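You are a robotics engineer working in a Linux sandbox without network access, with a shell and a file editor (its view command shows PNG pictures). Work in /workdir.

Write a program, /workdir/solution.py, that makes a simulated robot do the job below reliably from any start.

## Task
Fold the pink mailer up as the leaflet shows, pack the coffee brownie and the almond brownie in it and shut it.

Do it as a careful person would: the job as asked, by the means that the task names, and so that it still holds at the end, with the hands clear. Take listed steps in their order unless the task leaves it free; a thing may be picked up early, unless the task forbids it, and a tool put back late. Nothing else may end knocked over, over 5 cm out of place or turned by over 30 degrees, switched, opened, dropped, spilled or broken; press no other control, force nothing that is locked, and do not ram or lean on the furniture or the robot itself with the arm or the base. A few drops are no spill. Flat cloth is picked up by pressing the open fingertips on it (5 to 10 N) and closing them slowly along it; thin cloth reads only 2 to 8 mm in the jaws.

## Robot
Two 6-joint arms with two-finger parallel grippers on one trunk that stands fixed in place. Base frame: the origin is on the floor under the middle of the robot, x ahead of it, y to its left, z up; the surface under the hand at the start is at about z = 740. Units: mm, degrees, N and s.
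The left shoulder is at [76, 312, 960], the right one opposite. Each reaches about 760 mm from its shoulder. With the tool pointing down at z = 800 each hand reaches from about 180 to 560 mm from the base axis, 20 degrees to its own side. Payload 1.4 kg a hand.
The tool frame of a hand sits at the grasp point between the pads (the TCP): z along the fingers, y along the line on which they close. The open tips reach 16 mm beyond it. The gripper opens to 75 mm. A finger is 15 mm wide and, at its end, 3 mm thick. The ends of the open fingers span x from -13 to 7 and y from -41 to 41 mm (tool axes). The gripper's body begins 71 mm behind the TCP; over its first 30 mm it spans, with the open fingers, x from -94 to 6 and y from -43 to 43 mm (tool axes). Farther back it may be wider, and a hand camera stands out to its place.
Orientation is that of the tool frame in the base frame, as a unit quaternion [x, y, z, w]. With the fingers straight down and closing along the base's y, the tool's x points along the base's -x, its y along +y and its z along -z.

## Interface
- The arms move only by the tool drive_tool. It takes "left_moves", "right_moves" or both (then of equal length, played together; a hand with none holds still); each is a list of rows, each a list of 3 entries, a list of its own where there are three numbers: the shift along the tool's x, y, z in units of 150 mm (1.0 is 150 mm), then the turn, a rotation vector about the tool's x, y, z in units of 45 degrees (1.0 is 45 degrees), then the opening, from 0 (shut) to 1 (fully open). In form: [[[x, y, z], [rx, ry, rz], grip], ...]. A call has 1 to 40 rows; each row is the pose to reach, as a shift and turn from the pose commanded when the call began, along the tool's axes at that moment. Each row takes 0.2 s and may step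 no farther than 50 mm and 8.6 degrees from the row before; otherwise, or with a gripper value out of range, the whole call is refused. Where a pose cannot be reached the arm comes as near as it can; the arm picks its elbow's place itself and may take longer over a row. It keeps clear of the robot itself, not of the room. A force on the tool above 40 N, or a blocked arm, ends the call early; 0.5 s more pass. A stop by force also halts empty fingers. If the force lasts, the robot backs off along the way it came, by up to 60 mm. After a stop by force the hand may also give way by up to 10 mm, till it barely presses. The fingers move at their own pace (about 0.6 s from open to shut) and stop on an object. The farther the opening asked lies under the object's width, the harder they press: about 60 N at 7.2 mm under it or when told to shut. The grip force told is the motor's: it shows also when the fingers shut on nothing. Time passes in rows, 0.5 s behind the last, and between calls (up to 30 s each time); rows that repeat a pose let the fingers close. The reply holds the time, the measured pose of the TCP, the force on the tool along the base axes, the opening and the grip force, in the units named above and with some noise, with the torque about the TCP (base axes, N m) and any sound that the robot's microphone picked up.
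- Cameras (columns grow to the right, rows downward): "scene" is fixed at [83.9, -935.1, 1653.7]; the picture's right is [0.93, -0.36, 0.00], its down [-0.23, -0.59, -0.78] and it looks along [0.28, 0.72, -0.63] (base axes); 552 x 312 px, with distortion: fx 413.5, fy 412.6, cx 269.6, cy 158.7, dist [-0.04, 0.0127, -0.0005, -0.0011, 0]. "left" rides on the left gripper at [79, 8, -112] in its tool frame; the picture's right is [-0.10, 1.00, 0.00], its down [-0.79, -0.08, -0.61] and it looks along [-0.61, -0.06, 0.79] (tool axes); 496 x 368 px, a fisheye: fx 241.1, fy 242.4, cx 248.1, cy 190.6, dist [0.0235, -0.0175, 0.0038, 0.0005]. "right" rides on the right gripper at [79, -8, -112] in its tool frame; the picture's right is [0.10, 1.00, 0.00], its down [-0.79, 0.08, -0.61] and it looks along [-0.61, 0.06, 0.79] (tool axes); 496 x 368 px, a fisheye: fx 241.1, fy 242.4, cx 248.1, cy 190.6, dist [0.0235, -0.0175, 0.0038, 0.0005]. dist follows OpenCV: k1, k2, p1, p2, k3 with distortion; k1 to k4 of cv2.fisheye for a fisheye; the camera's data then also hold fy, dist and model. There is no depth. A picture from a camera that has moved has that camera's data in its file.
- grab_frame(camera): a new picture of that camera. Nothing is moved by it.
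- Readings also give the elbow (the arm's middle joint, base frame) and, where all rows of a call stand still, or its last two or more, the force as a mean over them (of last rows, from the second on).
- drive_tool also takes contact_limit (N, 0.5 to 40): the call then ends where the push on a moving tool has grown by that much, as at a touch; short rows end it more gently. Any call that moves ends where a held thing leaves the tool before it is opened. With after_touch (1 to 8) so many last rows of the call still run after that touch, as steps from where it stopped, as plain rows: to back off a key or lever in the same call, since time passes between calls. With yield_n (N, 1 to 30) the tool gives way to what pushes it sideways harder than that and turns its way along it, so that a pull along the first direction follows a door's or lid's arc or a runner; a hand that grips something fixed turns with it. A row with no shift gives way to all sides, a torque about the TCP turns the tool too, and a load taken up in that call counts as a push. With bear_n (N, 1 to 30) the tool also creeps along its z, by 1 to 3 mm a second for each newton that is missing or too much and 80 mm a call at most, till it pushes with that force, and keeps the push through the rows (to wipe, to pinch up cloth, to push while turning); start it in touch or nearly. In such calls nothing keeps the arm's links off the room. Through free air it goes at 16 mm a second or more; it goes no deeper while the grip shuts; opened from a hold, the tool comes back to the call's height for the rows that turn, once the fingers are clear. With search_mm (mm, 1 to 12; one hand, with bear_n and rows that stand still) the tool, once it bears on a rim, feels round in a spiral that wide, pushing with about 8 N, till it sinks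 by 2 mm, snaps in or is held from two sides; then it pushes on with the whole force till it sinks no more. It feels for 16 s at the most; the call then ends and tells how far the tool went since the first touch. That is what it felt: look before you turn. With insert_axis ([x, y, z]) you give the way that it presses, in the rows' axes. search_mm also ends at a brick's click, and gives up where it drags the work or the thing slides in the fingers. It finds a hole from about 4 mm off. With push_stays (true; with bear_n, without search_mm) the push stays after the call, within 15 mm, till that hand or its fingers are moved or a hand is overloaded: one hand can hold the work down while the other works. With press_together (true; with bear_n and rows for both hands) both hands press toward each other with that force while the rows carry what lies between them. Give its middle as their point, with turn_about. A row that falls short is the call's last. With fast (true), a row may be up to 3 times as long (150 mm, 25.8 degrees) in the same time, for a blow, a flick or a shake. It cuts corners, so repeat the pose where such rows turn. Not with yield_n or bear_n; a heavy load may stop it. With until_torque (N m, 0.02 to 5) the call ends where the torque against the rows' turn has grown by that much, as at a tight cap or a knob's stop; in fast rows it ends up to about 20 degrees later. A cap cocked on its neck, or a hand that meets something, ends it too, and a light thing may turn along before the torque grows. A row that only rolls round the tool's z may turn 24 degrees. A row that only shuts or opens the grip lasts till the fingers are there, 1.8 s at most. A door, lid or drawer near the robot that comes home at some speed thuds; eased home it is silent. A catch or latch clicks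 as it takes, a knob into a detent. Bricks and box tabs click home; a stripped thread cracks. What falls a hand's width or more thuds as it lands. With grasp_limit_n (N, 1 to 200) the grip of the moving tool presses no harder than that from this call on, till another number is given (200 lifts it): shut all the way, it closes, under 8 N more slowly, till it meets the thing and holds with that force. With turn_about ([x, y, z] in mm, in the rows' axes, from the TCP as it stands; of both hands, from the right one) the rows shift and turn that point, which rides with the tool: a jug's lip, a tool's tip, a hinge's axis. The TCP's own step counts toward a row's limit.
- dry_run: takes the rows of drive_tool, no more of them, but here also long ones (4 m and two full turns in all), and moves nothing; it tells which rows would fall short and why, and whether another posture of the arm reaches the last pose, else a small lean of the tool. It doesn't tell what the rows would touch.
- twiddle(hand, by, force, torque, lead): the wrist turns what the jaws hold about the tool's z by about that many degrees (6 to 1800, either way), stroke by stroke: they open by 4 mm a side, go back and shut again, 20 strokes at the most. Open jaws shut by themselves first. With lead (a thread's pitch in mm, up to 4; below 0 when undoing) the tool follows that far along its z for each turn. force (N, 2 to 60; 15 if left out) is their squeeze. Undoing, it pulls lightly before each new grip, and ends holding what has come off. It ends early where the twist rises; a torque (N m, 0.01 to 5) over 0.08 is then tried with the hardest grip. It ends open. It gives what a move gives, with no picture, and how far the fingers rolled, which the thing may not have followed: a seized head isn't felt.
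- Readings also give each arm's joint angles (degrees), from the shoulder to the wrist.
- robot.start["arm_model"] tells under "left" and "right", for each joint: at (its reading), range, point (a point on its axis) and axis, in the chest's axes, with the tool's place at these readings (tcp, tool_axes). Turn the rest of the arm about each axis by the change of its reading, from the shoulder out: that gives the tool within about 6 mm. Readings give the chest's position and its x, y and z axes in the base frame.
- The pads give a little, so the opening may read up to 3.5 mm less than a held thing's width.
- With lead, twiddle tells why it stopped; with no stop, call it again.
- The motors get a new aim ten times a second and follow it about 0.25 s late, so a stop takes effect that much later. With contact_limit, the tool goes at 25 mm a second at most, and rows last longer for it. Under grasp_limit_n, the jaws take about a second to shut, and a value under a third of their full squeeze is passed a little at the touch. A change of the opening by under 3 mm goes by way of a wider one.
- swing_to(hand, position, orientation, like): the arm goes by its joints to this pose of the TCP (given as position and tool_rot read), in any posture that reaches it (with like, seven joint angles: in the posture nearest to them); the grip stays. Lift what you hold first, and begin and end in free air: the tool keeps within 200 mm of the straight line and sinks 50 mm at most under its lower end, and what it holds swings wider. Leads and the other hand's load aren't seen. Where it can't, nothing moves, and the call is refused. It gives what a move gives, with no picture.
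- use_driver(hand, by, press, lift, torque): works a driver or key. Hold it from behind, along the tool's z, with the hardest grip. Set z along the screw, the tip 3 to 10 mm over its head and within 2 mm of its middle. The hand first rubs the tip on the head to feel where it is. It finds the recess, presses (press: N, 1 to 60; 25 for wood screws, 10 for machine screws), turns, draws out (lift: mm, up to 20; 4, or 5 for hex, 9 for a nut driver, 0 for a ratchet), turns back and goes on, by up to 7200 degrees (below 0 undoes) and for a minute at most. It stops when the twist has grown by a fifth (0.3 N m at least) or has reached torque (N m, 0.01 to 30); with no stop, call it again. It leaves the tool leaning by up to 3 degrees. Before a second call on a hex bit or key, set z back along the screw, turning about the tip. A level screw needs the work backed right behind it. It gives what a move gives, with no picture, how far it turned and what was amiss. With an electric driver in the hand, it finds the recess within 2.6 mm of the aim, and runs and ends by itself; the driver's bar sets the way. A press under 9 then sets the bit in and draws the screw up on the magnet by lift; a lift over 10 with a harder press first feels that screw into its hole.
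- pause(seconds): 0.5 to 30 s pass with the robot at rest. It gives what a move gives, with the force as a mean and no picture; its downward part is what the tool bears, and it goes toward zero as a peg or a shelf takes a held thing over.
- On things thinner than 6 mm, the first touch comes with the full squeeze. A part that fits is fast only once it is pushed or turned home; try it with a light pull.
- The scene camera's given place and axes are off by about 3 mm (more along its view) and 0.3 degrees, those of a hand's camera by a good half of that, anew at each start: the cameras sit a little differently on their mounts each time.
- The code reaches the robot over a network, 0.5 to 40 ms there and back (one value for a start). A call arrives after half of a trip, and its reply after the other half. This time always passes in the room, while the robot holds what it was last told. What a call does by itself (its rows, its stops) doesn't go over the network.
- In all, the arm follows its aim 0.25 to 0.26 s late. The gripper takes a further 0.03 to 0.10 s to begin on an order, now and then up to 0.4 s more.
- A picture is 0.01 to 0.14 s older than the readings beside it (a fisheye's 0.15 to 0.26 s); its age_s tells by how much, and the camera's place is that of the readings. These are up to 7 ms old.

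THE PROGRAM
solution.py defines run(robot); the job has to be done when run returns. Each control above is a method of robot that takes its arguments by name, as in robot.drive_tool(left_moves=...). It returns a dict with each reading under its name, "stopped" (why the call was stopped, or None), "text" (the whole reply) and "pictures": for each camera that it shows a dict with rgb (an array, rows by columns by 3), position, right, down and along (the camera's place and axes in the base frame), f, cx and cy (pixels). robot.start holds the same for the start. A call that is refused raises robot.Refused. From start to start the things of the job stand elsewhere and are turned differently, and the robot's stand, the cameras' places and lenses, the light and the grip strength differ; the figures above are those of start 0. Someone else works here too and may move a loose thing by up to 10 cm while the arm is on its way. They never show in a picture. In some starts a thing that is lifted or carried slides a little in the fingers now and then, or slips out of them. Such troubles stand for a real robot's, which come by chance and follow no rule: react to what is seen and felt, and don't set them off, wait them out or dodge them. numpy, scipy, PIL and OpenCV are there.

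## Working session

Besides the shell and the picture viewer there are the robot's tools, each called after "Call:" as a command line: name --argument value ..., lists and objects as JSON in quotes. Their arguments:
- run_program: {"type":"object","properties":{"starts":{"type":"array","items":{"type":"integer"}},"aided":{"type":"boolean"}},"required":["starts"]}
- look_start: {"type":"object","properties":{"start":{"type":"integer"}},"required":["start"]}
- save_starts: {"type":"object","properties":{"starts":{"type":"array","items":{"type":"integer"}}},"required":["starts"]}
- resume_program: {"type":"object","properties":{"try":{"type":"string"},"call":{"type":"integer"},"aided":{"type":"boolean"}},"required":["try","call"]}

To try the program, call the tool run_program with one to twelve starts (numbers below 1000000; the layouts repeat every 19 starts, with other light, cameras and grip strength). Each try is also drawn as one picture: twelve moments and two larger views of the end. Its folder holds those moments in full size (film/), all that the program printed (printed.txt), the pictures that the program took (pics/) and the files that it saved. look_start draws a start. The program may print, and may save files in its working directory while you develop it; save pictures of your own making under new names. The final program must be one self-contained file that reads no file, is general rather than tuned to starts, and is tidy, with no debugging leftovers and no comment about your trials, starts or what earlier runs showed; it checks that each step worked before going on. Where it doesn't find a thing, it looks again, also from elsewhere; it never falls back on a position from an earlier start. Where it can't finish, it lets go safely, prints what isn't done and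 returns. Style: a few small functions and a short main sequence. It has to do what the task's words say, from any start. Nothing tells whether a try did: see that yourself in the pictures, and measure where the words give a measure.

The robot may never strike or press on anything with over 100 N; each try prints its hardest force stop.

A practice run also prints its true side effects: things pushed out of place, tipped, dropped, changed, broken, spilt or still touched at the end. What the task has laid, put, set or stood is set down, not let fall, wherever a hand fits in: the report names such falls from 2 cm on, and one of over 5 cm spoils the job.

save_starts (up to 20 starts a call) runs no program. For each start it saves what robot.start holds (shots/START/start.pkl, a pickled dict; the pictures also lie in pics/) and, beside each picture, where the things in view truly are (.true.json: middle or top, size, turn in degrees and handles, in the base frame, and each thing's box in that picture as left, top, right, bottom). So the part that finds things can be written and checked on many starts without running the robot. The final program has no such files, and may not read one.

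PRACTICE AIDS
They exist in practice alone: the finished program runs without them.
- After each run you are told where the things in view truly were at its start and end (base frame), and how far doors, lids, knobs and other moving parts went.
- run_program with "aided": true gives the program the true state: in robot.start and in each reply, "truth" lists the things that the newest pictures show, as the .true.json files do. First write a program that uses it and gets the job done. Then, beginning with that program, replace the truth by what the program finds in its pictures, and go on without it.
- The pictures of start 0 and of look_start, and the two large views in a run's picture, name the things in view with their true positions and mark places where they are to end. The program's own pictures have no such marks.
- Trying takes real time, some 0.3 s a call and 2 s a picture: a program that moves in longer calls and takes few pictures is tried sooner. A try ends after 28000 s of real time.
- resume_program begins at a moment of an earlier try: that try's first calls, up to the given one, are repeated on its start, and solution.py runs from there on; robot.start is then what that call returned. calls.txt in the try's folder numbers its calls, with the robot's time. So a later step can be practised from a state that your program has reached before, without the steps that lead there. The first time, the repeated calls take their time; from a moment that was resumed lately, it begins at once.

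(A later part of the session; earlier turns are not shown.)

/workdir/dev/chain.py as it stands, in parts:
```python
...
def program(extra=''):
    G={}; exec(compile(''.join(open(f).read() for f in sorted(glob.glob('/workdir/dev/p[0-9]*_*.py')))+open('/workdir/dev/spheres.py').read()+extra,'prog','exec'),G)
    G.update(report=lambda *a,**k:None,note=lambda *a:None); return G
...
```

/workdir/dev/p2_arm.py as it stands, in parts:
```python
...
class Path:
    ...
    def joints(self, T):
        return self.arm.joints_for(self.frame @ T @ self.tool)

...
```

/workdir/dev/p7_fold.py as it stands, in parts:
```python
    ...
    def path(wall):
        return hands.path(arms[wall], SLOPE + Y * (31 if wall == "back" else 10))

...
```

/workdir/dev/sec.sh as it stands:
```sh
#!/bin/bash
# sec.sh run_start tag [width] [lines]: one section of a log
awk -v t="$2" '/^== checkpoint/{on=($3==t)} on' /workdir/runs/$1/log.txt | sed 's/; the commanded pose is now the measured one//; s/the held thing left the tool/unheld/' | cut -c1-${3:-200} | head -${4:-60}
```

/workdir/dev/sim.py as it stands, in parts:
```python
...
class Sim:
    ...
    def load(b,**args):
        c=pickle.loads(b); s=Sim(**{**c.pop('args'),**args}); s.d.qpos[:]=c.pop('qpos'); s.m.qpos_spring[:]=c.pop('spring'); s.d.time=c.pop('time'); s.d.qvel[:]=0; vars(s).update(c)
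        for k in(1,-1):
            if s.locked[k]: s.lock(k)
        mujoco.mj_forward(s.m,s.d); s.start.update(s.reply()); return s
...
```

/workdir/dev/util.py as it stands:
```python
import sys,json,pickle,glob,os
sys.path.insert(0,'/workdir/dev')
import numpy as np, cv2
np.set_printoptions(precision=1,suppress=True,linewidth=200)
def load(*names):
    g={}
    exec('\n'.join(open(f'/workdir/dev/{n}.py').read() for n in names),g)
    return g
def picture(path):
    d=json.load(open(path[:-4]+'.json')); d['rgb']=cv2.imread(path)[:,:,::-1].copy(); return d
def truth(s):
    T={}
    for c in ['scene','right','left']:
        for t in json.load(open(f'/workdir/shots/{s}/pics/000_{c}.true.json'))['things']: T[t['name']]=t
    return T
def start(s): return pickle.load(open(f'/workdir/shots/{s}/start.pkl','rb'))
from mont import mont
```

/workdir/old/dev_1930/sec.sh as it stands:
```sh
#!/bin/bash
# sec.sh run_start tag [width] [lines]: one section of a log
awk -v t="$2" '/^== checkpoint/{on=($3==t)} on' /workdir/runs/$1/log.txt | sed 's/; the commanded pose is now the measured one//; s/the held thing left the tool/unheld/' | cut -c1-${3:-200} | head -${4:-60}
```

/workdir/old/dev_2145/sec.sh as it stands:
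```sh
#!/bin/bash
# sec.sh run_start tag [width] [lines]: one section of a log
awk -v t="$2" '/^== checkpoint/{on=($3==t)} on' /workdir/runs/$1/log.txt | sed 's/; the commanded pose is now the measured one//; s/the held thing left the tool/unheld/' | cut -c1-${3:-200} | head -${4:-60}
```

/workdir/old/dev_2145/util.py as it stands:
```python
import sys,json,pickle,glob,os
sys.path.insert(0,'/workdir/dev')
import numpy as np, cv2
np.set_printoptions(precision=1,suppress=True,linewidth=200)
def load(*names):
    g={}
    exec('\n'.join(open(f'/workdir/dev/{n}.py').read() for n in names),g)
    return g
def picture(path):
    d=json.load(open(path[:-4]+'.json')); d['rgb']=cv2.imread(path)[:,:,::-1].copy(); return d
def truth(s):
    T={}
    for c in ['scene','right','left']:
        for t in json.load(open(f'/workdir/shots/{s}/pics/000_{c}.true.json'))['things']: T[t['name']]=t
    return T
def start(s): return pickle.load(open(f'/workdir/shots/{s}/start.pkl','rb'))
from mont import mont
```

```bash
cd /workdir/dev; for s in 3 4; do echo "=== $s"; ./sec.sh 052_start$s shut_lid 230 60; done
```

```text
=== 3
== checkpoint shut_lid call 442 t=933.4
#448 fit 0.97 0.2s true(449,1,-97) err(1.0,2.3,0.1) Rfe=90 Rbe=90 Ro=90 Rr=82[90] Ri=97[90] Lfe=90 Lo=90 Lr=80[90] Li=99[90]
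#453 gripped 2.4 2.4: alm=484,-4,752,83 cof=436,8,752,-96 | l tip(-106,66,128) off(1,-1,-3) F(0,0,1) g2 | r tip(104,70,133) off(-3,3,2) F(1,0,0) g2
#454 lowered:  | l tip(-87,-1,100) off(-1,-4,1) F(1,6,-3) g2 | r tip(86,1,105) off(0,-2,6) F(-1,5,-3) g2
#455 left the wing:  | r tip(221,-67,134) off(2,9,4) F(0,-2,0) g30
#457 on tuck: 
#458 left the wing:  | l tip(-222,-71,129) off(-3,4,0) F(0,-1,1) g30
#464 propped:  | l tip(-84,-48,62) off(1,-9,-1) F(0,2,-9) g0
#473 tuck folded [ 0.   0.3 -0.3]:  | r tip(16,-6,116) off(6,4,0) F(-1,3,-2) g36
#475 unpropped:  | l tip(-173,-38,92) off(-5,3,-2) F(1,0,0) g0 | r tip(14,-7,117) off(4,2,0) F(-1,0,-2) g36
#476 pressed:  | l tip(-173,-42,94) off(-4,-2,-1) F(2,1,-1) g0 | r tip(10,-43,76) off(2,11,9) F(-1,-1,-10) g70
#477 lid free:  | r tip(5,-47,128) off(-3,7,2) F(0,-1,-1) g70
#483 fit 0.96 0.4s true(441,3,-99) err(-0.3,-3.4,0.2) Lid=60[63] Tk=66 Rfe=90 Rw=88 Ro=90 Rr=81[90] Ri=98[90] Lfe=90 Lw=88 Lo=90 Lr=80[90] Li=99[90]
#492 fit 0.95 0.4s true(441,3,-99) err(-1.9,-5.6,1.0) Tk=48 Rfe=90 Rbe=90 Rw=88 Ro=90 Rr=80[90] Ri=99[90] Lfe=90 Lw=88 Lo=90 Lr=80[90] Li=99[90]
   SUPERVISED
#500 fit 0.96 0.5s true(441,3,-99) err(-0.4,-4.1,0.0) Tk=32 Rfe=90 Rbe=90 Rw=88 Ro=90 Rr=80 Ri=100 Lfe=90 Lw=88 Lo=90 Lr=80 Li=100
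#509 fit 0.96 0.5s true(441,3,-99) err(-2.0,-3.3,0.0) Tk=30 Rfe=90 Rbe=90 Rw=88 Ro=90 Rr=80 Ri=100 Lfe=90 Lw=89 Lo=90 Lr=80 Li=100
FAILED NotDone('the lid is not shut') @ shut_lid:1596<steps:1732
wall 1664 sim 1065.8
=== 4
== checkpoint shut_lid call 451 t=952.7
#457 fit 0.98 0.1s true(449,-18,-93) err(0.1,-1.0,-0.1) Rfe=90 Rbe=90 Ro=90 Rr=83[90] Ri=96[90] Lfe=90 Lo=90 Lr=88 Li=91
#461 gripped 2.4 2.4: alm=482,-8,752,-93 cof=432,0,752,88 | l tip(-106,68,133) off(2,2,4) F(0,0,-1) g2 | r tip(105,67,131) off(-2,1,0) F(1,0,1) g2
#462 lowered:  | l tip(-85,1,102) off(0,-3,2) F(0,4,-3) g2 | r tip(86,2,102) off(0,-1,3) F(0,2,-2) g2
  #463 t=979.5 ["right hand out of reach, approached as far as the arm can: row 1 (row 1: the arm can't take that pose from this posture; short by 0.0 mm and 3.0 degrees)"] @ leave_wing:1<tuck_in:3<shut_lid:7
#463 left the wing:  | r tip(85,1,103) off(-134,76,-27) F(135,-126,154) g30
#467 on tuck:  | l tip(-75,-2,102) off(10,-5,2) F(-1,7,-3) g2
#468 left the wing:  | l tip(-221,-62,136) off(-3,13,7) F(0,-2,0) g30
#474 propped:  | l tip(-88,-40,64) off(-2,0,2) F(2,0,-9) g0
#483 tuck folded [0.  1.1 0.1]:  | r tip(14,2,124) off(4,12,8) F(-1,3,-4) g36
#485 unpropped:  | l tip(-171,-32,97) off(-1,9,4) F(1,-1,-1) g0 | r tip(11,0,124) off(1,10,8) F(-1,0,-3) g37
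#486 pressed:  | l tip(-171,-36,98) off(-2,5,5) F(1,0,-2) g0 | r tip(10,-38,90) off(1,16,22) F(-2,-2,-15) g70
#487 lid free:  | r tip(7,-48,131) off(-2,6,5) F(0,-1,-2) g70
#493 fit 0.96 0.6s true(425,-27,-90) err(-0.5,-1.7,0.2) Lid=50 Tk=82 Rfe=90 Rbe=90 Rw=88 Ro=90 Rr=83[90] Ri=96[90] Lw=88 Lo=90 Lr=88 Li=91
  #494 t=1045.6 ['left hand out of reach, approached as far as the arm can: row 13 (row 13: the arm would meet the other arm; short by 7.0 mm and 3.0 degrees)'] @ fold_wings:3<shut_lid:6<steps:3
  #497 t=1049.4 ["right hand out of reach, approached as far as the arm can: row 9 (row 9: the arm would meet the robot's body; short by 14.0 mm and 6.0 degrees)"] @ fold_wings:3<shut_lid:6<steps:3
  #500 t=1051.8 ["left hand out of reach, approached as far as the arm can: row 1 (row 1: the arm would meet the robot's body; short by 3.0 mm and 2.0 degrees)"] @ fold_wings:3<shut_lid:6<steps:3
  #503 t=1054.0 ["left hand out of reach, approached as far as the arm can: row 1 (row 1: the arm would meet the robot's body; short by 4.0 mm and 2.0 degrees)", "right hand out of reach, approached as far as the arm can: row 1 (r
  #506 t=1056.7 ["left hand out of reach, approached as far as the arm can: row 2 (row 2: the arm would meet the robot's body; short by 10.0 mm and 7.0 degrees)", "right hand out of reach, approached as far as the arm can: row 2 (
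#506 gripped 66.0 65.6: Lid=50 Tk=82 Rw=88 Lw=88 box=429,-18,-90,0 alm=460,-16,752,-88 cof=408,-12,752,93 | l tip(-117,-62,53) off(-26,-56,-22) F(8,57,-19) g66 | r tip(133,-51,80) off(21,-26,56) F(-8,68,-50) g66
#509 lowered:  | l tip(-82,1,92) off(4,-4,-9) F(-1,0,1) g0 | r tip(88,-11,76) off(-1,-13,-19) F(0,7,0) g1
#510 left the wing:  | r tip(218,-71,129) off(-1,4,0) F(3,-3,4) g30
#515 on tuck: 
#516 left the wing:  | l tip(-219,-63,131) off(0,13,2) F(-3,-5,6) g30
#522 propped:  | l tip(-105,-49,27) off(-17,-10,-36) F(-1,-1,1) g0
#531 tuck folded [ 0.  -1.2 -3.3]:  | r tip(12,-8,118) off(1,2,1) F(0,0,-1) g36
#533 unpropped:  | l tip(-173,-30,99) off(-2,10,4) F(1,-1,-1) g0 | r tip(13,-9,116) off(3,1,-1) F(0,0,-1) g36
#534 pressed:  | l tip(-173,-36,99) off(-2,5,5) F(2,0,-2) g0 | r tip(20,-69,51) off(12,-16,-16) F(0,1,-1) g70
#535 lid free:  | r tip(7,-56,130) off(-2,-2,5) F(0,0,-2) g70
#541 fit 0.95 0.4s true(520,-24,-99) err(0.7,-1.4,-0.6) Lid=26 Tk=82 Rfe=90 Rw=80[87] Ro=90 Rr=83[90] Ri=97[90] Lfe=90 Lw=79[89] Lo=90 Lr=88 Li=91
#545 gripped 0.0 0.0: Lid=26 Rw=80 Lw=79 box=524,-15,-99,0 alm=554,-16,752,-98 cof=500,-4,752,84 | l tip(-88,19,116) off(0,0,-1) F(0,-1,1) g0 | r tip(84,19,117) off(-2,1,1) F(1,-1,1) g0
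#551 fit 0.96 0.4s true(536,-26,-101) err(0.2,4.3,-0.0) Tk=82 Rfe=90 Rbe=90 Rw=49[59] Ro=90 Rr=83[90] Ri=97[90] Lfe=90 Lw=52[85] Lo=90 Lr=88 Li=91
   SUPERVISED
#554 gripped 2.4 2.6: Rw=49 Lw=52 box=540,-17,-101,0 alm=570,-16,752,-99 cof=520,-4,752,83 | l tip(-103,33,122) off(-3,2,0) F(0,0,0) g2 | r tip(105,30,119) off(3,-3,-4) F(-1,1,0) g3
#555 lowered:  | l tip(-101,15,129) off(-16,12,29) F(3,2,-5) g12 | r tip(99,15,125) off(11,11,26) F(-3,0,-5) g14
#556 left the wing:  | l tip(-95,10,126) off(-10,6,27) F(2,9,-7) g4 | r tip(219,-73,132) off(0,3,2) F(0,0,0) g30
  #557 t=1190.2 ['right hand out of reach, approached as far as the arm can: row 14 (row 14: joint 4 at its end (1 is at the shoulder); short by 5.0 mm and 0.0 degrees)'] @ tuck_in:5<shut_lid:7<steps:3
#562 on tuck: 
#563 left the wing:  | l tip(-224,-65,132) off(-5,10,4) F(1,-1,0) g30
#566 propped:  | l tip(-86,-42,59) off(0,-2,-3) F(0,0,-7) g0
#575 tuck folded [ 0.  -1.3 -3.2]:  | r tip(19,-13,114) off(9,-4,-3) F(-1,1,0) g41
#577 unpropped:  | l tip(-175,-13,88) off(0,-6,-1) F(0,2,0) g0 | r tip(22,-16,109) off(11,-6,-8) F(-1,1,-1) g37
#578 pressed:  | l tip(-175,-14,71) off(-1,-7,-18) F(-1,1,3) g0 | r tip(8,-51,65) off(0,3,-3) F(0,0,-6) g70
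#579 lid free:  | r tip(-4,-42,138) off(-3,3,18) F(0,0,-4) g70
  #580 STOPPED stopped in row 19 (left hand): the arm was blocked @ survey:2<locate:4<shut_lid:13
FAILED Bumped('stopped in row 19 (left hand): the arm was blocked') @ send:369<play:381<survey:851<locate:863<shut_lid:1593<steps:1732
wall 1912 sim 1242.3
```

```bash
cd /workdir/dev; for s in 6 14; do echo "=== $s"; ./sec.sh 052_start$s shut_lid 200 45 | sed 's/Rfe=.*Rr=/../; s/Lfe=90 //; s/Lo=90 //'; done; for s in 8 10 13 15 17 18; do echo "=== $s"; ./sec.sh 052_start$s shut_lid 150 45 | grep -E "lowered|tuck folded|pressed|fit|propped:|STOP|reach" | grep -v unpropped | sed 's/Rfe=.*//' ; done
```

```text
=== 6
== checkpoint shut_lid call 550 t=1082.2
#556 fit 0.98 0.2s true(451,-7,-94) err(-0.5,0.6,0.0) ..80[90] Ri=100[90] Lr=82[90] Li=97[90]
#561 gripped 2.4 2.4: cof=420,-10,752,87 | l tip(-104,73,130) off(4,1,1) F(-1,0,0) g2 | r tip(107,72,128) off(-2,0,0) F(0,0,0) g2
#562 lowered:  | l tip(-86,2,104) off(-1,-1,5) F(1,3,-3) g2 | r tip(86,2,98) off(0,-1,-2) F(0,1,-1) g2
#563 left the wing:  | r tip(224,-66,132) off(4,9,3) F(0,-2,1) g30
#566 on tuck: 
  #567 t=1122.1 ["left hand out of reach, approached as far as the arm can: row 1 (row 1: the arm can't take that pose from this posture; short by 0.0 mm and 4.0 degrees)"] @ leave_wing:1<tuck_in:8<sh
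#567 left the wing:  | l tip(-87,1,105) off(133,76,-24) F(-95,-97,114) g30
#574 propped:  | l tip(-93,-50,43) off(-8,-12,-22) F(-1,0,-3) g4
  #578 STOPPED stopped in row 4 (right hand): the arm was blocked @ tuck_in:15<shut_lid:7<steps:3
#585 fit 0.80 0.6s true(462,-92,-32) err(17.6,102.5,-75.7) F=84[88] ..83[90] Ri=96[90] Lbe=90 Lw=94[70] Lr=80[90] Li=99[90]
   SUPERVISED
=== 14
== checkpoint shut_lid call 496 t=1009.8
#501 fit 0.96 0.2s true(451,-3,-96) err(-0.4,-1.3,0.5) ..82[90] Ri=97[90] Lr=81[90] Li=98[90]
#506 gripped 2.4 2.4: cof=428,14,752,-95 | l tip(-110,74,122) off(-1,-2,-7) F(0,0,2) g2 | r tip(105,76,131) off(-2,1,1) F(0,0,0) g2
#507 lowered:  | l tip(-90,-5,91) off(-4,-7,-7) F(1,7,-2) g2 | r tip(83,1,103) off(-2,-2,4) F(0,3,-2) g2
  #508 t=1036.6 ["right hand out of reach, approached as far as the arm can: row 1 (row 1: the arm can't take that pose from this posture; short by 0.0 mm and 3.0 degrees)"] @ leave_wing:1<tuck_in:3<s
#508 left the wing:  | l tip(-92,-6,91) off(-6,-8,-7) F(2,8,-3) g2 | r tip(83,-1,104) off(-137,75,-26) F(151,-145,179) g30
#514 on tuck:  | l tip(-87,-7,93) off(-1,-10,-5) F(1,10,-4) g2
#515 left the wing:  | l tip(-222,-71,127) off(-3,4,-2) F(-1,-2,3) g30
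#521 propped:  | l tip(-92,-47,62) off(-6,-7,0) F(4,3,-10) g0
#530 tuck folded [ 0.   1.2 -2.3]:  | r tip(13,0,125) off(3,10,8) F(-1,1,-4) g37
#532 unpropped:  | l tip(-174,-37,94) off(-5,4,-1) F(2,0,0) g0
#533 pressed:  | l tip(-174,-41,95) off(-5,0,1) F(3,1,-1) g0 | r tip(14,-45,70) off(5,9,3) F(-1,-1,-8) g70
#534 lid free:  | r tip(8,-46,130) off(-2,8,5) F(0,-1,-1) g70
#540 fit 0.95 0.4s true(422,-9,-98) err(-3.0,-2.6,0.1) ..81[90] Ri=99[90] Lbe=90 Lw=89 Lr=80[90] Li=99[90]
=== 8
#423 fit 0.97 0.1s true(447,-6,-94) err(0.2,3.5,-0.1) 
#428 lowered:  | l tip(-86,-3,102) off(-1,-6,2) F(1,8,-4) g2 | r tip(86,-1,101) off(1,-4,1) F(-1,5,-3) g2
#439 propped:  | l tip(-89,-50,60) off(-4,-10,-3) F(2,2,-9) g0
#448 tuck folded [ 0.  -0.2  0.9]:  | l tip(-88,-48,60) off(-3,-8,-3) F(2,2,-9) g0 | r tip(14,-2,122) off(4,8,5) F(-1,4,-2) g37
#451 pressed:  | l tip(-170,-39,96) off(-1,2,2) F(1,0,-1) g0 | r tip(8,-43,66) off(0,11,-1) F(0,-2,-7) g70
#458 fit 0.96 0.6s true(456,-4,-89) err(-0.2,1.3,-0.8) 
=== 10
#473 fit 0.97 0.2s true(450,-8,-94) err(-0.6,1.7,0.1) 
#479 lowered:  | l tip(-88,-3,95) off(1,-1,9) F(1,6,-5) g2 | r tip(85,1,104) off(0,-2,4) F(-1,4,-3) g2
#489 propped:  | l tip(-88,-49,61) off(-2,-9,-3) F(2,2,-9) g0
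#498 tuck folded [ 0.   0.4 -0.2]:  | r tip(13,-4,119) off(3,6,2) F(-1,3,-2) g37
#501 pressed:  | r tip(6,-44,67) off(-2,11,1) F(0,-1,-7) g70
#508 fit 0.95 0.5s true(445,-2,-94) err(1.6,-0.8,0.1) 
=== 13
#662 fit 0.96 0.1s true(454,8,-92) err(-0.4,-3.5,-0.2) 
#668 lowered:  | l tip(-85,0,100) off(1,-2,1) F(0,4,-2) g2 | r tip(85,1,99) off(-1,-2,0) F(0,2,-1) g2
#676 propped:  | l tip(-88,-44,61) off(-2,-4,-2) F(1,1,-8) g0
#685 tuck folded [0.  1.1 0.7]:  | r tip(16,-6,118) off(6,3,2) F(-1,4,-3) g36
#688 pressed:  | r tip(11,-44,66) off(1,9,-1) F(0,-1,-6) g70
#695 fit 0.94 0.4s true(447,11,-91) err(0.7,-1.8,-0.4) 
=== 15
#469 fit 0.99 0.2s true(443,-17,-92) err(-1.0,-0.0,-0.3) 
#474 lowered:  | l tip(-86,1,102) off(0,-1,3) F(1,3,-2) g2 | r tip(87,3,104) off(1,0,5) F(-1,2,-3) g2
#484 propped:  | l tip(-89,-45,61) off(-3,-4,-1) F(2,1,-9) g0
#493 tuck folded [0.  0.2 0.6]:  | r tip(15,-6,121) off(5,4,5) F(-1,4,-3) g37
#496 pressed:  | r tip(12,-44,66) off(3,9,-1) F(-1,-1,-7) g70
#503 fit 0.97 0.4s true(446,-15,-92) err(-1.3,-1.0,0.3) 
=== 17
#420 fit 0.97 0.2s true(453,-11,-95) err(0.0,1.7,-0.8) 
#426 lowered:  | l tip(-87,0,102) off(-1,-2,2) F(1,4,-3) g3 | r tip(84,3,101) off(-1,0,2) F(0,0,-1) g2
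#433 propped:  | l tip(-86,-44,63) off(0,-4,1) F(1,1,-9) g0
#442 tuck folded [0.  1.1 0. ]:  | r tip(13,-6,118) off(3,4,1) F(-1,3,-3) g36
#445 pressed:  | l tip(-172,-39,97) off(-3,1,2) F(1,0,-1) g0 | r tip(9,-42,67) off(1,11,0) F(0,-2,-7) g70
#452 fit 0.94 0.5s true(453,-10,-95) err(2.4,1.0,-0.1) 
=== 18
#503 fit 0.97 0.1s true(444,-2,-93) err(-1.5,-1.4,0.6) 
  #508 STOPPED stopped in row 9 (left hand): unheld @ fold_wings:5<shut_lid:6<steps:3
#510 lowered:  | l tip(-88,-1,99) off(-2,-3,0) F(1,4,-3) g2 | r tip(87,1,102) off(2,-2,3) F(-1,4,-3) g2
#521 propped:  | l tip(-91,-39,62) off(-2,0,0) F(1,0,-9) g0
#530 tuck folded [ 0.   1.4 -0.4]:  | r tip(12,-5,120) off(2,5,3) F(0,3,-4) g37
#533 pressed:  | l tip(-176,-35,97) off(-5,5,2) F(2,0,-1) g0 | r tip(6,-42,66) off(-2,12,-1) F(0,-2,-7) g70
#540 fit 0.96 0.3s true(439,3,-94) err(1.7,0.1,-0.6) 
```

```bash
cd /workdir/dev; cat > t19.py <<'EOF'
import pickle,sys,numpy as np
from chain import program
np.set_printoptions(precision=1,suppress=True,linewidth=200)
P=program(''); 
for s in (4,6,14,3,8,10,13,15,17,18):
    ck=pickle.load(open(f'/workdir/runs/052_start{s}/ck_shut_lid.pkl','rb'))
    h=P['Hands'].__new__(P['Hands']); vars(h).update(ck['state']); h.both=h.left,h.right=P['Arm'].__new__(P['Arm']),P['Arm'].__new__(P['Arm'])
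    for a,v in zip(h.both,ck['arms']): vars(a).update(v)
    print(s,h.box[:2,3],round(P['heading'](h.box[:,0])),*[(a.name[0],h.path(a,P['PAD']).joints(P['at_wing'](h,93,130))) for a in h.both])
EOF
python3 t19.py; grep -h "out of reach" /workdir/runs/052*/log.txt /workdir/runs/049*/log.txt | sed -E 's/.*(left|right) hand out of reach, approached as far as the arm can: row [0-9]+ \(row [0-9]+: ([^;]*); short by ([0-9.]+) mm and ([0-9.]+) deg.*@ (.*)/\1 | \2 | \3 \4 | \5/' | sort | uniq -c; sed -n 462,464p /workdir/runs/052_start4/calls.txt | cut -c1-300
```

```text
4 [450.  -18.5] -93 ('l', array([ 42.4,  39. , 139.1, -73.2, 132.5,   8.4])) ('r', array([ 45.8,  36.9, 145. , -80.9, 138.4,  12.6]))
6 [453.   -7.5] -94 ('l', array([ 47.7,  36.7, 144.5, -81.7, 136.6,  11.2])) ('r', array([ 45.3,  37.3, 145. , -76.9, 139.7,  14.7]))
14 [449.3  -2.6] -95 ('l', array([ 42.9,  36.6, 146.3, -85. , 128.7,   7.9])) ('r', array([ 49.8,  36.8, 142.6, -77.5, 145.7,  13.1]))
3 [452.7  -1.2] -97 ('l', array([ 41.2,  38.6, 143.1, -82. , 125.9,   7.1])) ('r', array([ 46.4,  36.3, 141.1, -72.9, 142.7,  21.7]))
8 [450.7  -7.5] -94 ('l', array([ 48.1,  37.3, 142. , -79.9, 137.3,   4.4])) ('r', array([ 44.9,  37.6, 143.7, -76.6, 139.7,  12.3]))
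10 [452.2  -8. ] -94 ('l', array([ 41.7,  36.2, 150.1, -88.4, 127.7,  14.8])) ('r', array([ 48.3,  38.7, 138.7, -70. , 143.2,  12.9]))
13 [450.5   8. ] -92 ('l', array([ 39.6,  38.3, 143.9, -78.4, 127.1,   9.5])) ('r', array([ 49.7,  35.9, 144.1, -82. , 141.9,  14.1]))
15 [442.5 -17. ] -92 ('l', array([ 48.7,  37.3, 143.3, -79. , 139.7,  10.9])) ('r', array([ 45.6,  36.4, 147.6, -80.9, 138. ,  13.3]))
17 [453.3 -13.4] -96 ('l', array([ 41.6,  39.9, 139.3, -75.4, 128.8,  10.2])) ('r', array([ 45.6,  38.4, 141.1, -73.7, 142.2,  13.7]))
18 [442.7  -0.6] -92 ('l', array([ 42.5,  38.9, 143.2, -79.1, 131.2,  14.6])) ('r', array([ 45. ,  38.7, 141.1, -75.4, 136.9,  11.4]))
      1 left | joint 4 at its end (1 is at the shoulder) | 13.0 6.0 | fold_ear:15<fold_ears:2<bend:5
      1 left | joint 4 at its end (1 is at the shoulder) | 15.0 1.0 | withdraw:4<raise_side:13<raise_sides:2
      1 left | joint 4 at its end (1 is at the shoulder) | 7.0 3.0 | fold_ear:13<raise_side:8<raise_sides:2
      1 left | joint 4 at its end (1 is at the shoulder) | 8.0 1.0 | fold_wings:3<shut_lid:2<steps:3
      1 left | the arm can't take that pose from this posture | 0.0 4.0 | leave_wing:1<tuck_in:8<shut_lid:7
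      1 left | the arm can't take that pose from this posture | 18.0 2.0 | fold_ear:13<fold_ears:2<bend:5
      1 left | the arm can't take that pose from this posture | 7.0 3.0 | fold_ear:22<raise_side:8<raise_sides:2
      1 left | the arm can't take that pose from this posture | 8.0 3.0 | fold_ear:17<raise_side:8<raise_sides:2
      1 left | the arm would meet the other arm | 3.0 0.0 | fold_ear:17<raise_side:8<raise_sides:2
      1 left | the arm would meet the other arm | 7.0 3.0 | fold_wings:3<shut_lid:6<steps:3
      1 left | the arm would meet the robot's body | 13.0 1.0 | slide:6<bring:15<raise_side:4
      1 left | the arm would meet the robot's body | 21.0 5.0 | square_walls:12<raise_side:6<raise_sides:1
      1 left | the arm would meet the robot's body | 3.0 2.0 | fold_wings:3<shut_lid:6<steps:3
      1 right | joint 4 at its end (1 is at the shoulder) | 5.0 0.0 | tuck_in:5<shut_lid:7<steps:3
      2 right | the arm can't take that pose from this posture | 0.0 3.0 | leave_wing:1<tuck_in:3<shut_lid:7
      1 right | the arm would meet the robot's body | 14.0 6.0 | fold_wings:3<shut_lid:6<steps:3
      1 right | the arm would meet the robot's body | 32.0 7.0 | fold_wings:5<shut_lid:6<steps:3
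      1 right | the arm would meet the robot's body | 6.0 1.0 | fold_wings:3<shut_lid:6<steps:3
462 978.1 s drive_tool
463 979.5 s drive_tool
464 980.3 s swing_to
```

```bash
cd /workdir; grep -h "STOPPED" runs/052*/log.txt | sed -E 's/.*STOPPED stopped in row [0-9]+ \((left|right) hand\): (.{22}).*@ ([^<]*<[^<]*).*/\1 \2 \3/' | sort | uniq -c | sort -rn; grep -B1 SUPERVISED runs/052*/log.txt | grep fit | sed 's/runs.052_start//; s/.log.txt-/ /' | cut -c1-220
```

```text
      9 left the held thing left th roll_side:24<close_side:12
      8 right the held thing left th roll_side:24<close_side:12
      7 right the held thing left th press_rim:3<lock_side:12
      6 right the held thing left th lock_side:2<close_side:16
      6 left the held thing left th lock_side:2<close_side:16
      5 right the arm was blocked; t press_rim:3<lock_side:15
      5 left the held thing left th press_rim:3<lock_side:12
      4 left the arm was blocked; t press_rim:3<lock_side:15
      2 right the arm was blocked (h press_rim:3<lock_side:15
      2 left the held thing left th drop:2<loosen_side:3
      2 left the force on the tool  push_back:20<finish_back:1
      1 right the held thing left th slide:5<bring:15
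      1 right the held thing left th set_down:1<clear_away:16
      1 right the held thing left th press_rim:3<lock_side:3
      1 right the held thing left th lift:6<loosen_side:2
      1 right the force on the tool  slide:15<bring:15
      1 right the force on the tool  press_rim:3<lock_side:8
      1 right the force on the tool  lock_side:2<close_side:16
      1 right the arm was blocked; t tuck_in:15<shut_lid:7
      1 left the held thing left th lift:6<loosen_side:2
      1 left the held thing left th fold_wings:5<shut_lid:6
      1 left the force on the tool  press_rim:3<lock_side:15
      1 left the arm was blocked; t survey:2<locate:4
      1 left the arm was blocked (h slide:15<bring:15
10 #382 fit 1.00 0.2s true(448,-7,-94) err(4.9,2.1,0.8) F=84[88] B=84 Lid=-4 Rfe=90 Rbe=90 Ro=90 Rr=83[90] Ri=98[90] Lfe=86 Lbe=79[85]
11 #325 fit 0.76 0.7s true(313,-177,-1) err(-200.7,168.5,-123.6) F=83[126] B=83 Rfe=90[85] Rbe=90[85] Ro=90[-8] Rr=68[-2] Ri=112[4] Lfe=89 Lbe=78[85]
11 #330 fit 0.39 0.4s true(252,-218,-3) err(-47.2,-13.6,15.9) F=83 B=83 Rfe=90 Rbe=90 Ro=90[96] Rr=68 Ri=112 Lfe=89 Lbe=78
11 #344 fit 0.89 0.4s true(234,-311,3) err(23.0,27.8,-6.2) B=67[83] Rbe=86[90] Ri=66[112] Lfe=89 Lbe=79[15] Lo=35[0] Li=28[63]
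13 #168 fit -0.27 0.2s true(396,-12,-119) err(-177.7,117.7,21.7) B=17[-1] Rbe=22[0] Lfe=-4[0]
13 #559 fit 0.99 0.2s true(453,-19,-97) err(8.1,-1.5,-0.6) F=84[88] B=84 Rfe=90 Rbe=90 Ro=90 Rr=80[90] Ri=100[90] Lfe=76[85] Lbe=70[87]
14 #380 fit 0.99 0.2s true(449,0,-95) err(6.0,-0.3,0.8) F=84[88] B=84 Lid=-7 Rfe=90 Rbe=90 Ro=90 Rr=80[90] Ri=100[90] Lfe=90 Lbe=80[85]
17 #284 fit 0.98 0.6s true(433,-5,-88) err(0.3,1.3,-0.3) Rfe=89[85] Rbe=71[85] Ri=14 Lfe=87 Lbe=80[85] Li=15
17 #327 fit 0.99 0.2s true(449,-9,-92) err(5.2,2.7,0.2) F=89 B=85 Lid=-1[-4] Rfe=90 Rbe=90 Ro=90 Rr=90 Ri=91 Lbe=79
18 #404 fit 1.00 0.2s true(442,-5,-91) err(5.4,1.4,0.5) F=84[88] B=84 Lid=-2 Rfe=90 Rbe=90 Ro=90 Rr=82[90] Ri=99[90] Lfe=90
3 #356 fit 0.99 0.2s true(446,-3,-94) err(7.0,4.3,1.0) F=84[88] B=84 Lid=-1 Rfe=90 Rbe=90 Ro=90 Rr=80[90] Ri=100[90] Lbe=78[84]
3 #492 fit 0.95 0.4s true(441,3,-99) err(-1.9,-5.6,1.0) Tk=48 Rfe=90 Rbe=90 Rw=88 Ro=90 Rr=80[90] Ri=99[90] Lfe=90 Lw=88 Lo=90 Lr=80[90] Li=99[90]
4 #551 fit 0.96 0.4s true(536,-26,-101) err(0.2,4.3,-0.0) Tk=82 Rfe=90 Rbe=90 Rw=49[59] Ro=90 Rr=83[90] Ri=97[90] Lfe=90 Lw=52[85] Lo=90 Lr=88 Li=91
6 #189 fit 0.79 0.3s true(352,19,-139) err(-38.7,-84.0,32.2) B=64[74] Lid=1[-6]
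6 #585 fit 0.80 0.6s true(462,-92,-32) err(17.6,102.5,-75.7) F=84[88] Rfe=90 Rbe=90 Ro=90 Rr=83[90] Ri=96[90] Lfe=90 Lbe=90 Lw=94[70] Lo=90 Lr=80[90] Li=99[90]
8 #314 fit 0.96 0.7s true(430,-9,-91) err(-0.5,4.5,0.5) Lid=-4 Rfe=90 Rbe=90 Ro=90 Rr=81[90] Ri=98[90] Lfe=85[10] Lbe=77[85] Li=14
8 #314 fit 0.67 0.6s true(430,-9,-91) err(-41.4,34.9,22.0) Lid=-4[6] Rfe=90 Rbe=90 Ro=90 Rr=81[90] Ri=98[90] Lfe=85 Lbe=77[84] Li=14[-6]
8 #323 fit 0.98 0.3s true(441,-2,-93) err(2.6,4.7,0.5) F=91[88] B=90 Lid=-4 Rfe=90 Rbe=90 Ro=90 Rr=86[81] Ri=94[98] Lbe=77
```

```bash
cd /workdir/dev; echo == 11; ./sec.sh 052_start11 raise_sides 210 34 | grep -v unheld; echo == 13; ./sec.sh 052_start13 begin_back 200 40 | grep -v slid; echo == 8; ./sec.sh 052_start8 raise_sides 200 60 | grep -v unheld | grep -B6 -A8 "#314 fit 0.96"
```

```text
== 11
== checkpoint raise_sides call 297 t=611.7
#303 landed: Rfe=91 Rbe=81 | l tip(-98,71,65) off(0,1,-1) F(0,-1,-5) g62 | r tip(96,-61,69) off(0,2,1) F(0,0,-6) g0
#304 squared:  | l tip(-101,25,58) off(-4,-2,1) F(2,0,-13) g62 | r tip(96,-29,62) off(1,0,4) F(-3,3,-14) g0
#306 pressed:  | l tip(-100,-10,57) off(-3,-6,0) F(2,2,-22) g48 | r tip(165,-23,108) off(-1,6,1) F(1,-2,1) g0
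#307 lid leant:  | r tip(49,82,155) off(-6,-6,-1) F(1,2,0) g0
#310 back ear top:  | r tip(57,53,46) off(-4,8,8) F(2,-1,2) g0
#311 back ear free:  | r tip(175,37,69) off(-1,5,1) F(1,-1,1) g0
#314 half rolled:  | r tip(91,30,68) off(-4,6,15) F(-2,0,-3) g50
#317 rolled:  | r tip(83,40,42) off(-6,15,16) F(-2,-2,-4) g20
  #318 STOPPED stopped in row 5 (right hand): the force on the tool passed its limit at 40 N (the readings are from after the @ lock_side:2<close_side:16<raise_side:6
#325 fit 0.76 0.7s true(313,-177,-1) err(-200.7,168.5,-123.6) F=83[126] B=83 Rfe=90[85] Rbe=90[85] Ro=90[-8] Rr=68[-2] Ri=112[4] Lfe=89 Lbe=78[85]
   SUPERVISED
#330 fit 0.39 0.4s true(252,-218,-3) err(-47.2,-13.6,15.9) F=83 B=83 Rfe=90 Rbe=90 Ro=90[96] Rr=68 Ri=112 Lfe=89 Lbe=78
   SUPERVISED
  #331 t=690.7 ['the right upper arm leant on something, up to 5 N'] @ slide:5<bring:15<raise_side:4
#336 slid 1/44:  | l tip(-53,141,-9) off(-22,0,-11) F(6,4,1) g0 | r tip(65,-79,17) off(4,20,14) F(3,-1,-23) g36
#337 slid 5/44:  | l tip(-48,152,-4) off(-43,-13,-7) F(12,9,0) g0 | r tip(68,-77,16) off(0,4,13) F(6,0,-24) g36
  #338 STOPPED stopped in row 4 (right hand): the force on the tool passed its limit at 42 N (the readings are from after the @ slide:15<bring:15<raise_side:4
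#344 fit 0.89 0.4s true(234,-311,3) err(23.0,27.8,-6.2) B=67[83] Rbe=86[90] Ri=66[112] Lfe=89 Lbe=79[15] Lo=35[0] Li=28[63]
   SUPERVISED
  #345 t=712.8 ['the left forearm leant on something, up to 4 N'] @ slide:5<bring:15<raise_side:4
  #349 t=716.3 ["left hand out of reach, approached as far as the arm can: row 1 (row 1: the arm would meet the robot's body; short by 13.0 mm and 1.0 degrees)"] @ slide:6<bring:15<raise_side:4
#352 slid 1/54:  | l tip(-23,177,-15) off(-1,32,-17) F(1,-2,-4) g0 | r tip(45,-96,23) off(-4,4,21) F(4,1,-30) g0
#353 slid 5/54:  | l tip(-20,178,-13) off(-23,8,-16) F(5,0,1) g0 | r tip(74,-84,25) off(12,-5,22) F(6,2,-31) g0
#354 slid 9/54:  | l tip(-14,186,-8) off(-43,-8,-11) F(10,4,1) g0 | r tip(113,-53,11) off(43,5,8) F(0,-1,-6) g0
#355 slid 13/54:  | l tip(-8,193,-6) off(-61,-25,-9) F(18,10,1) g0 | r tip(95,-37,5) off(16,0,2) F(0,-1,-4) g0
  #356 STOPPED stopped in row 6 (left hand): the arm was blocked (hand on something outside); the commanded pose is now the m @ slide:15<bring:15<raise_side:4
#362 fit 0.99 0.5s true(342,-269,1) err(-1.7,0.5,-0.3) F=75[83] B=69 Lid=1[5] Rbe=86 Ri=66 Lfe=89 Lbe=79[84] Li=28
#368 slid 1/44:  | l tip(-35,149,0) off(-2,4,-1) F(2,1,-5) g0 | r tip(48,-102,2) off(1,-3,1) F(0,3,-5) g0
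#369 slid 5/44:  | l tip(-16,181,0) off(-3,7,-3) F(2,1,-5) g0 | r tip(48,-72,2) off(0,2,-1) F(0,3,-4) g0
#370 slid 9/44:  | l tip(4,207,0) off(-2,6,-3) F(2,0,-5) g0 | r tip(46,-43,3) off(-2,9,0) F(0,1,-5) g0
#371 slid 13/44:  | l tip(24,233,0) off(0,6,-3) F(2,-1,-5) g0 | r tip(45,-27,2) off(-3,0,-1) F(0,1,-5) g0
== 13
== checkpoint begin_back call 105 t=201.6
#126 fit 0.98 0.2s true(412,19,-111) err(-0.4,-0.4,-0.4) 
#141 fit 0.98 0.1s true(416,3,-99) err(-0.0,-1.1,-0.4) 
#145 squeezed:  | r tip(119,57,-1) off(1,-1,-4) F(0,0,-16) g59
#146 roll 58: box=418,7,-99,0 alm=384,-440,750,0 | r tip(120,59,-3) off(2,-5,-4) F(0,2,-13) g51
#149 opened:  | r tip(116,50,42) off(-3,6,2) F(0,-1,0) g64
#155 fit 0.98 0.2s true(414,4,-99) err(0.1,-0.5,-0.4) 
#158 squeezed:  | r tip(120,56,-2) off(1,-1,-3) F(0,0,-17) g60
#159 roll 58: box=416,7,-99,0 | r tip(120,60,-2) off(2,-4,-3) F(0,2,-14) g55
#162 opened:  | r tip(117,48,40) off(-2,4,0) F(0,-1,1) g64
#168 fit -0.27 0.2s true(396,-12,-119) err(-177.7,117.7,21.7) B=17[-1] Rbe=22[0] Lfe=-4[0]
   SUPERVISED
#184 fit 0.98 0.2s true(388,-43,-103) err(-0.9,-2.0,-0.3) B=17 Rbe=28[22] Lfe=1[5]
== 8
#314 fit 0.89 0.2s true(430,-9,-91) err(0.2,-4.2,0.0) Lid=-4[1] Rfe=90 Rbe=90 Ro=90 Rr=81[90] Ri=98[90] Lfe=85 Lbe=77[85] Li=14
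#314 fit 0.89 0.5s true(430,-9,-91) err(0.2,-4.2,0.0) Lid=-4[1] Rfe=90 Rbe=90 Ro=90 Rr=81[90] Ri=98[90] Lfe=85 Lbe=77[85] Li=14
#314 fit 0.89 0.4s true(430,-9,-91) err(0.2,-4.2,0.0) Lid=-4[1] Rfe=90 Rbe=90 Ro=90 Rr=81[90] Ri=98[90] Lfe=85 Lbe=77[85] Li=14
#314 fit 0.89 0.4s true(430,-9,-91) err(0.2,-4.2,0.0) Lid=-4[1] Rfe=90 Rbe=90 Ro=90 Rr=81[90] Ri=98[90] Lfe=85 Lbe=77[85] Li=14
#314 fit 0.94 0.6s true(430,-9,-91) err(-0.9,0.5,0.3) Lid=-4 Rfe=90 Rbe=90 Ro=90 Rr=81[90] Ri=98[90] Lfe=85 Lbe=77[85] Li=14
#314 fit 0.94 0.5s true(430,-9,-91) err(-0.9,0.5,0.3) Lid=-4 Rfe=90 Rbe=90 Ro=90 Rr=81[90] Ri=98[90] Lfe=85 Lbe=77[85] Li=14
#314 fit 0.96 0.7s true(430,-9,-91) err(-0.5,4.5,0.5) Lid=-4 Rfe=90 Rbe=90 Ro=90 Rr=81[90] Ri=98[90] Lfe=85[10] Lbe=77[85] Li=14
   SUPERVISED
#314 fit 0.95 0.5s true(430,-9,-91) err(-0.9,0.9,0.3) Lid=-4 Rfe=90 Rbe=90 Ro=90 Rr=81[90] Ri=98[90] Lfe=85 Lbe=77[85] Li=14
#314 fit 0.95 0.5s true(430,-9,-91) err(-0.9,0.9,0.3) Lid=-4 Rfe=90 Rbe=90 Ro=90 Rr=81[90] Ri=98[90] Lfe=85 Lbe=77[85] Li=14
#314 fit 0.67 0.6s true(430,-9,-91) err(-41.4,34.9,22.0) Lid=-4[6] Rfe=90 Rbe=90 Ro=90 Rr=81[90] Ri=98[90] Lfe=85 Lbe=77[84] Li=14[-6]
   SUPERVISED
#314 fit 0.94 0.5s true(430,-9,-91) err(-0.7,-0.4,0.0) Lid=-4 Rfe=90 Rbe=90 Ro=90 Rr=81[90] Ri=98[90] Lfe=85 Lbe=77[85] Li=14
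#314 fit 0.94 0.5s true(430,-9,-91) err(-0.7,-0.4,0.0) Lid=-4 Rfe=90 Rbe=90 Ro=90 Rr=81[90] Ri=98[90] Lfe=85 Lbe=77[85] Li=14
#314 fit 0.94 0.5s true(430,-9,-91) err(-0.7,-0.4,0.0) Lid=-4 Rfe=90 Rbe=90 Ro=90 Rr=81[90] Ri=98[90] Lfe=85 Lbe=77[85] Li=14
```

```bash
cd /workdir; cat dev/pics.py; grep -h "half rolled" runs/052*/log.txt | sed -E 's/.*(half rolled).*\| ([lr]) tip(\([^)]*\)) off(\([^)]*\)) F(\([^)]*\)) (g[0-9]+)$/\2 \3 \4 \5 \6/' | cut -c1-150
```

```text
#!/usr/bin/env python3
"""pics.py run scale cols n1 n2 ... [crop=l,t,r,b]: montage of the program's pictures by call number"""
import sys; sys.path.insert(0,'/workdir/dev')
from util import *
S=pickle.load(open(sorted(glob.glob(f'/workdir/runs/{sys.argv[1]}*'))[0]+'/shots.pkl','rb')); crop=None; ims=[]
for a in sys.argv[4:]:
    if a.startswith('crop='): crop=list(map(int,a[5:].split(',')))
for a in sys.argv[4:]:
    if a.isdigit():
        s=min(S,key=lambda s:abs(s['n']-int(a))); im=s['pic']['rgb'][:,:,::-1].copy()
        if crop and s['cam']=='scene': im=im[crop[1]:crop[3],crop[0]:crop[2]].copy()
        cv2.putText(im,str(s['n']),(3,12),0,0.4,(0,255,255),1); ims.append(im)
mont(ims,float(sys.argv[2]),int(sys.argv[3]))
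r (93,30,68) (-2,6,15) (-4,2,-5) g51
l (-90,26,65) (4,3,12) (2,1,-3) g51
r (91,30,68) (-4,6,15) (-2,0,-3) g50
r (106,36,68) (10,12,15) (-8,3,-5) g50
r (95,30,70) (-1,6,17) (-4,1,-4) g50
l (-91,29,70) (4,6,15) (2,1,-4) g50
r (92,28,68) (-2,5,14) (-3,1,-4) g50
l (-91,30,69) (3,6,14) (1,0,-3) g50
r (93,33,69) (-1,9,13) (-2,-1,-3) g50
r (95,-44,68) (2,0,2) (-1,2,-16) g9
r (91,29,69) (-3,5,14) (-3,2,-4) g50
l (-91,30,68) (3,7,14) (2,0,-3) g50
r (93,29,68) (-1,6,14) (-4,2,-4) g50
l (-92,32,71) (2,9,17) (3,0,-3) g50
r (93,31,70) (-2,8,16) (-3,0,-4) g50
l (-90,27,68) (4,4,14) (3,1,-4) g50
r (92,30,67) (-2,7,14) (-2,0,-3) g50
l (-90,29,69) (4,5,14) (3,2,-4) g51
r (93,32,68) (-2,7,13) (-3,0,-3) g50
l (-92,29,69) (3,5,15) (3,2,-4) g50
r (92,30,69) (-3,6,15) (-3,1,-4) g50
l (-90,25,68) (4,1,14) (4,4,-5) g50
```

```bash
cd /workdir; for f in runs/052*/log.txt; do grep -A3 " rolled: " $f | grep -v "half" | grep -E " rolled|rim 7 14 0|40 N" | sed -E "s/^/${f:14:3} /; s/#[0-9]+ //; s/stopped in.*passed its limit/force/" | cut -c1-140; done; python3 dev/pics.py 052_start11 0.8 3 322 324 327 329 341 343
```

```text
sed: -e expression #1, char 7: unknown option to 's'
sed: -e expression #1, char 9: unknown option to 's'
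sed: -e expression #1, char 9: unknown option to 's'
sed: -e expression #1, char 9: unknown option to 's'
sed: -e expression #1, char 9: unknown option to 's'
sed: -e expression #1, char 9: unknown option to 's'
sed: -e expression #1, char 9: unknown option to 's'
sed: -e expression #1, char 9: unknown option to 's'
sed: -e expression #1, char 7: unknown option to 's'
sed: -e expression #1, char 7: unknown option to 's'
sed: -e expression #1, char 7: unknown option to 's'
sed: -e expression #1, char 7: unknown option to 's'
```

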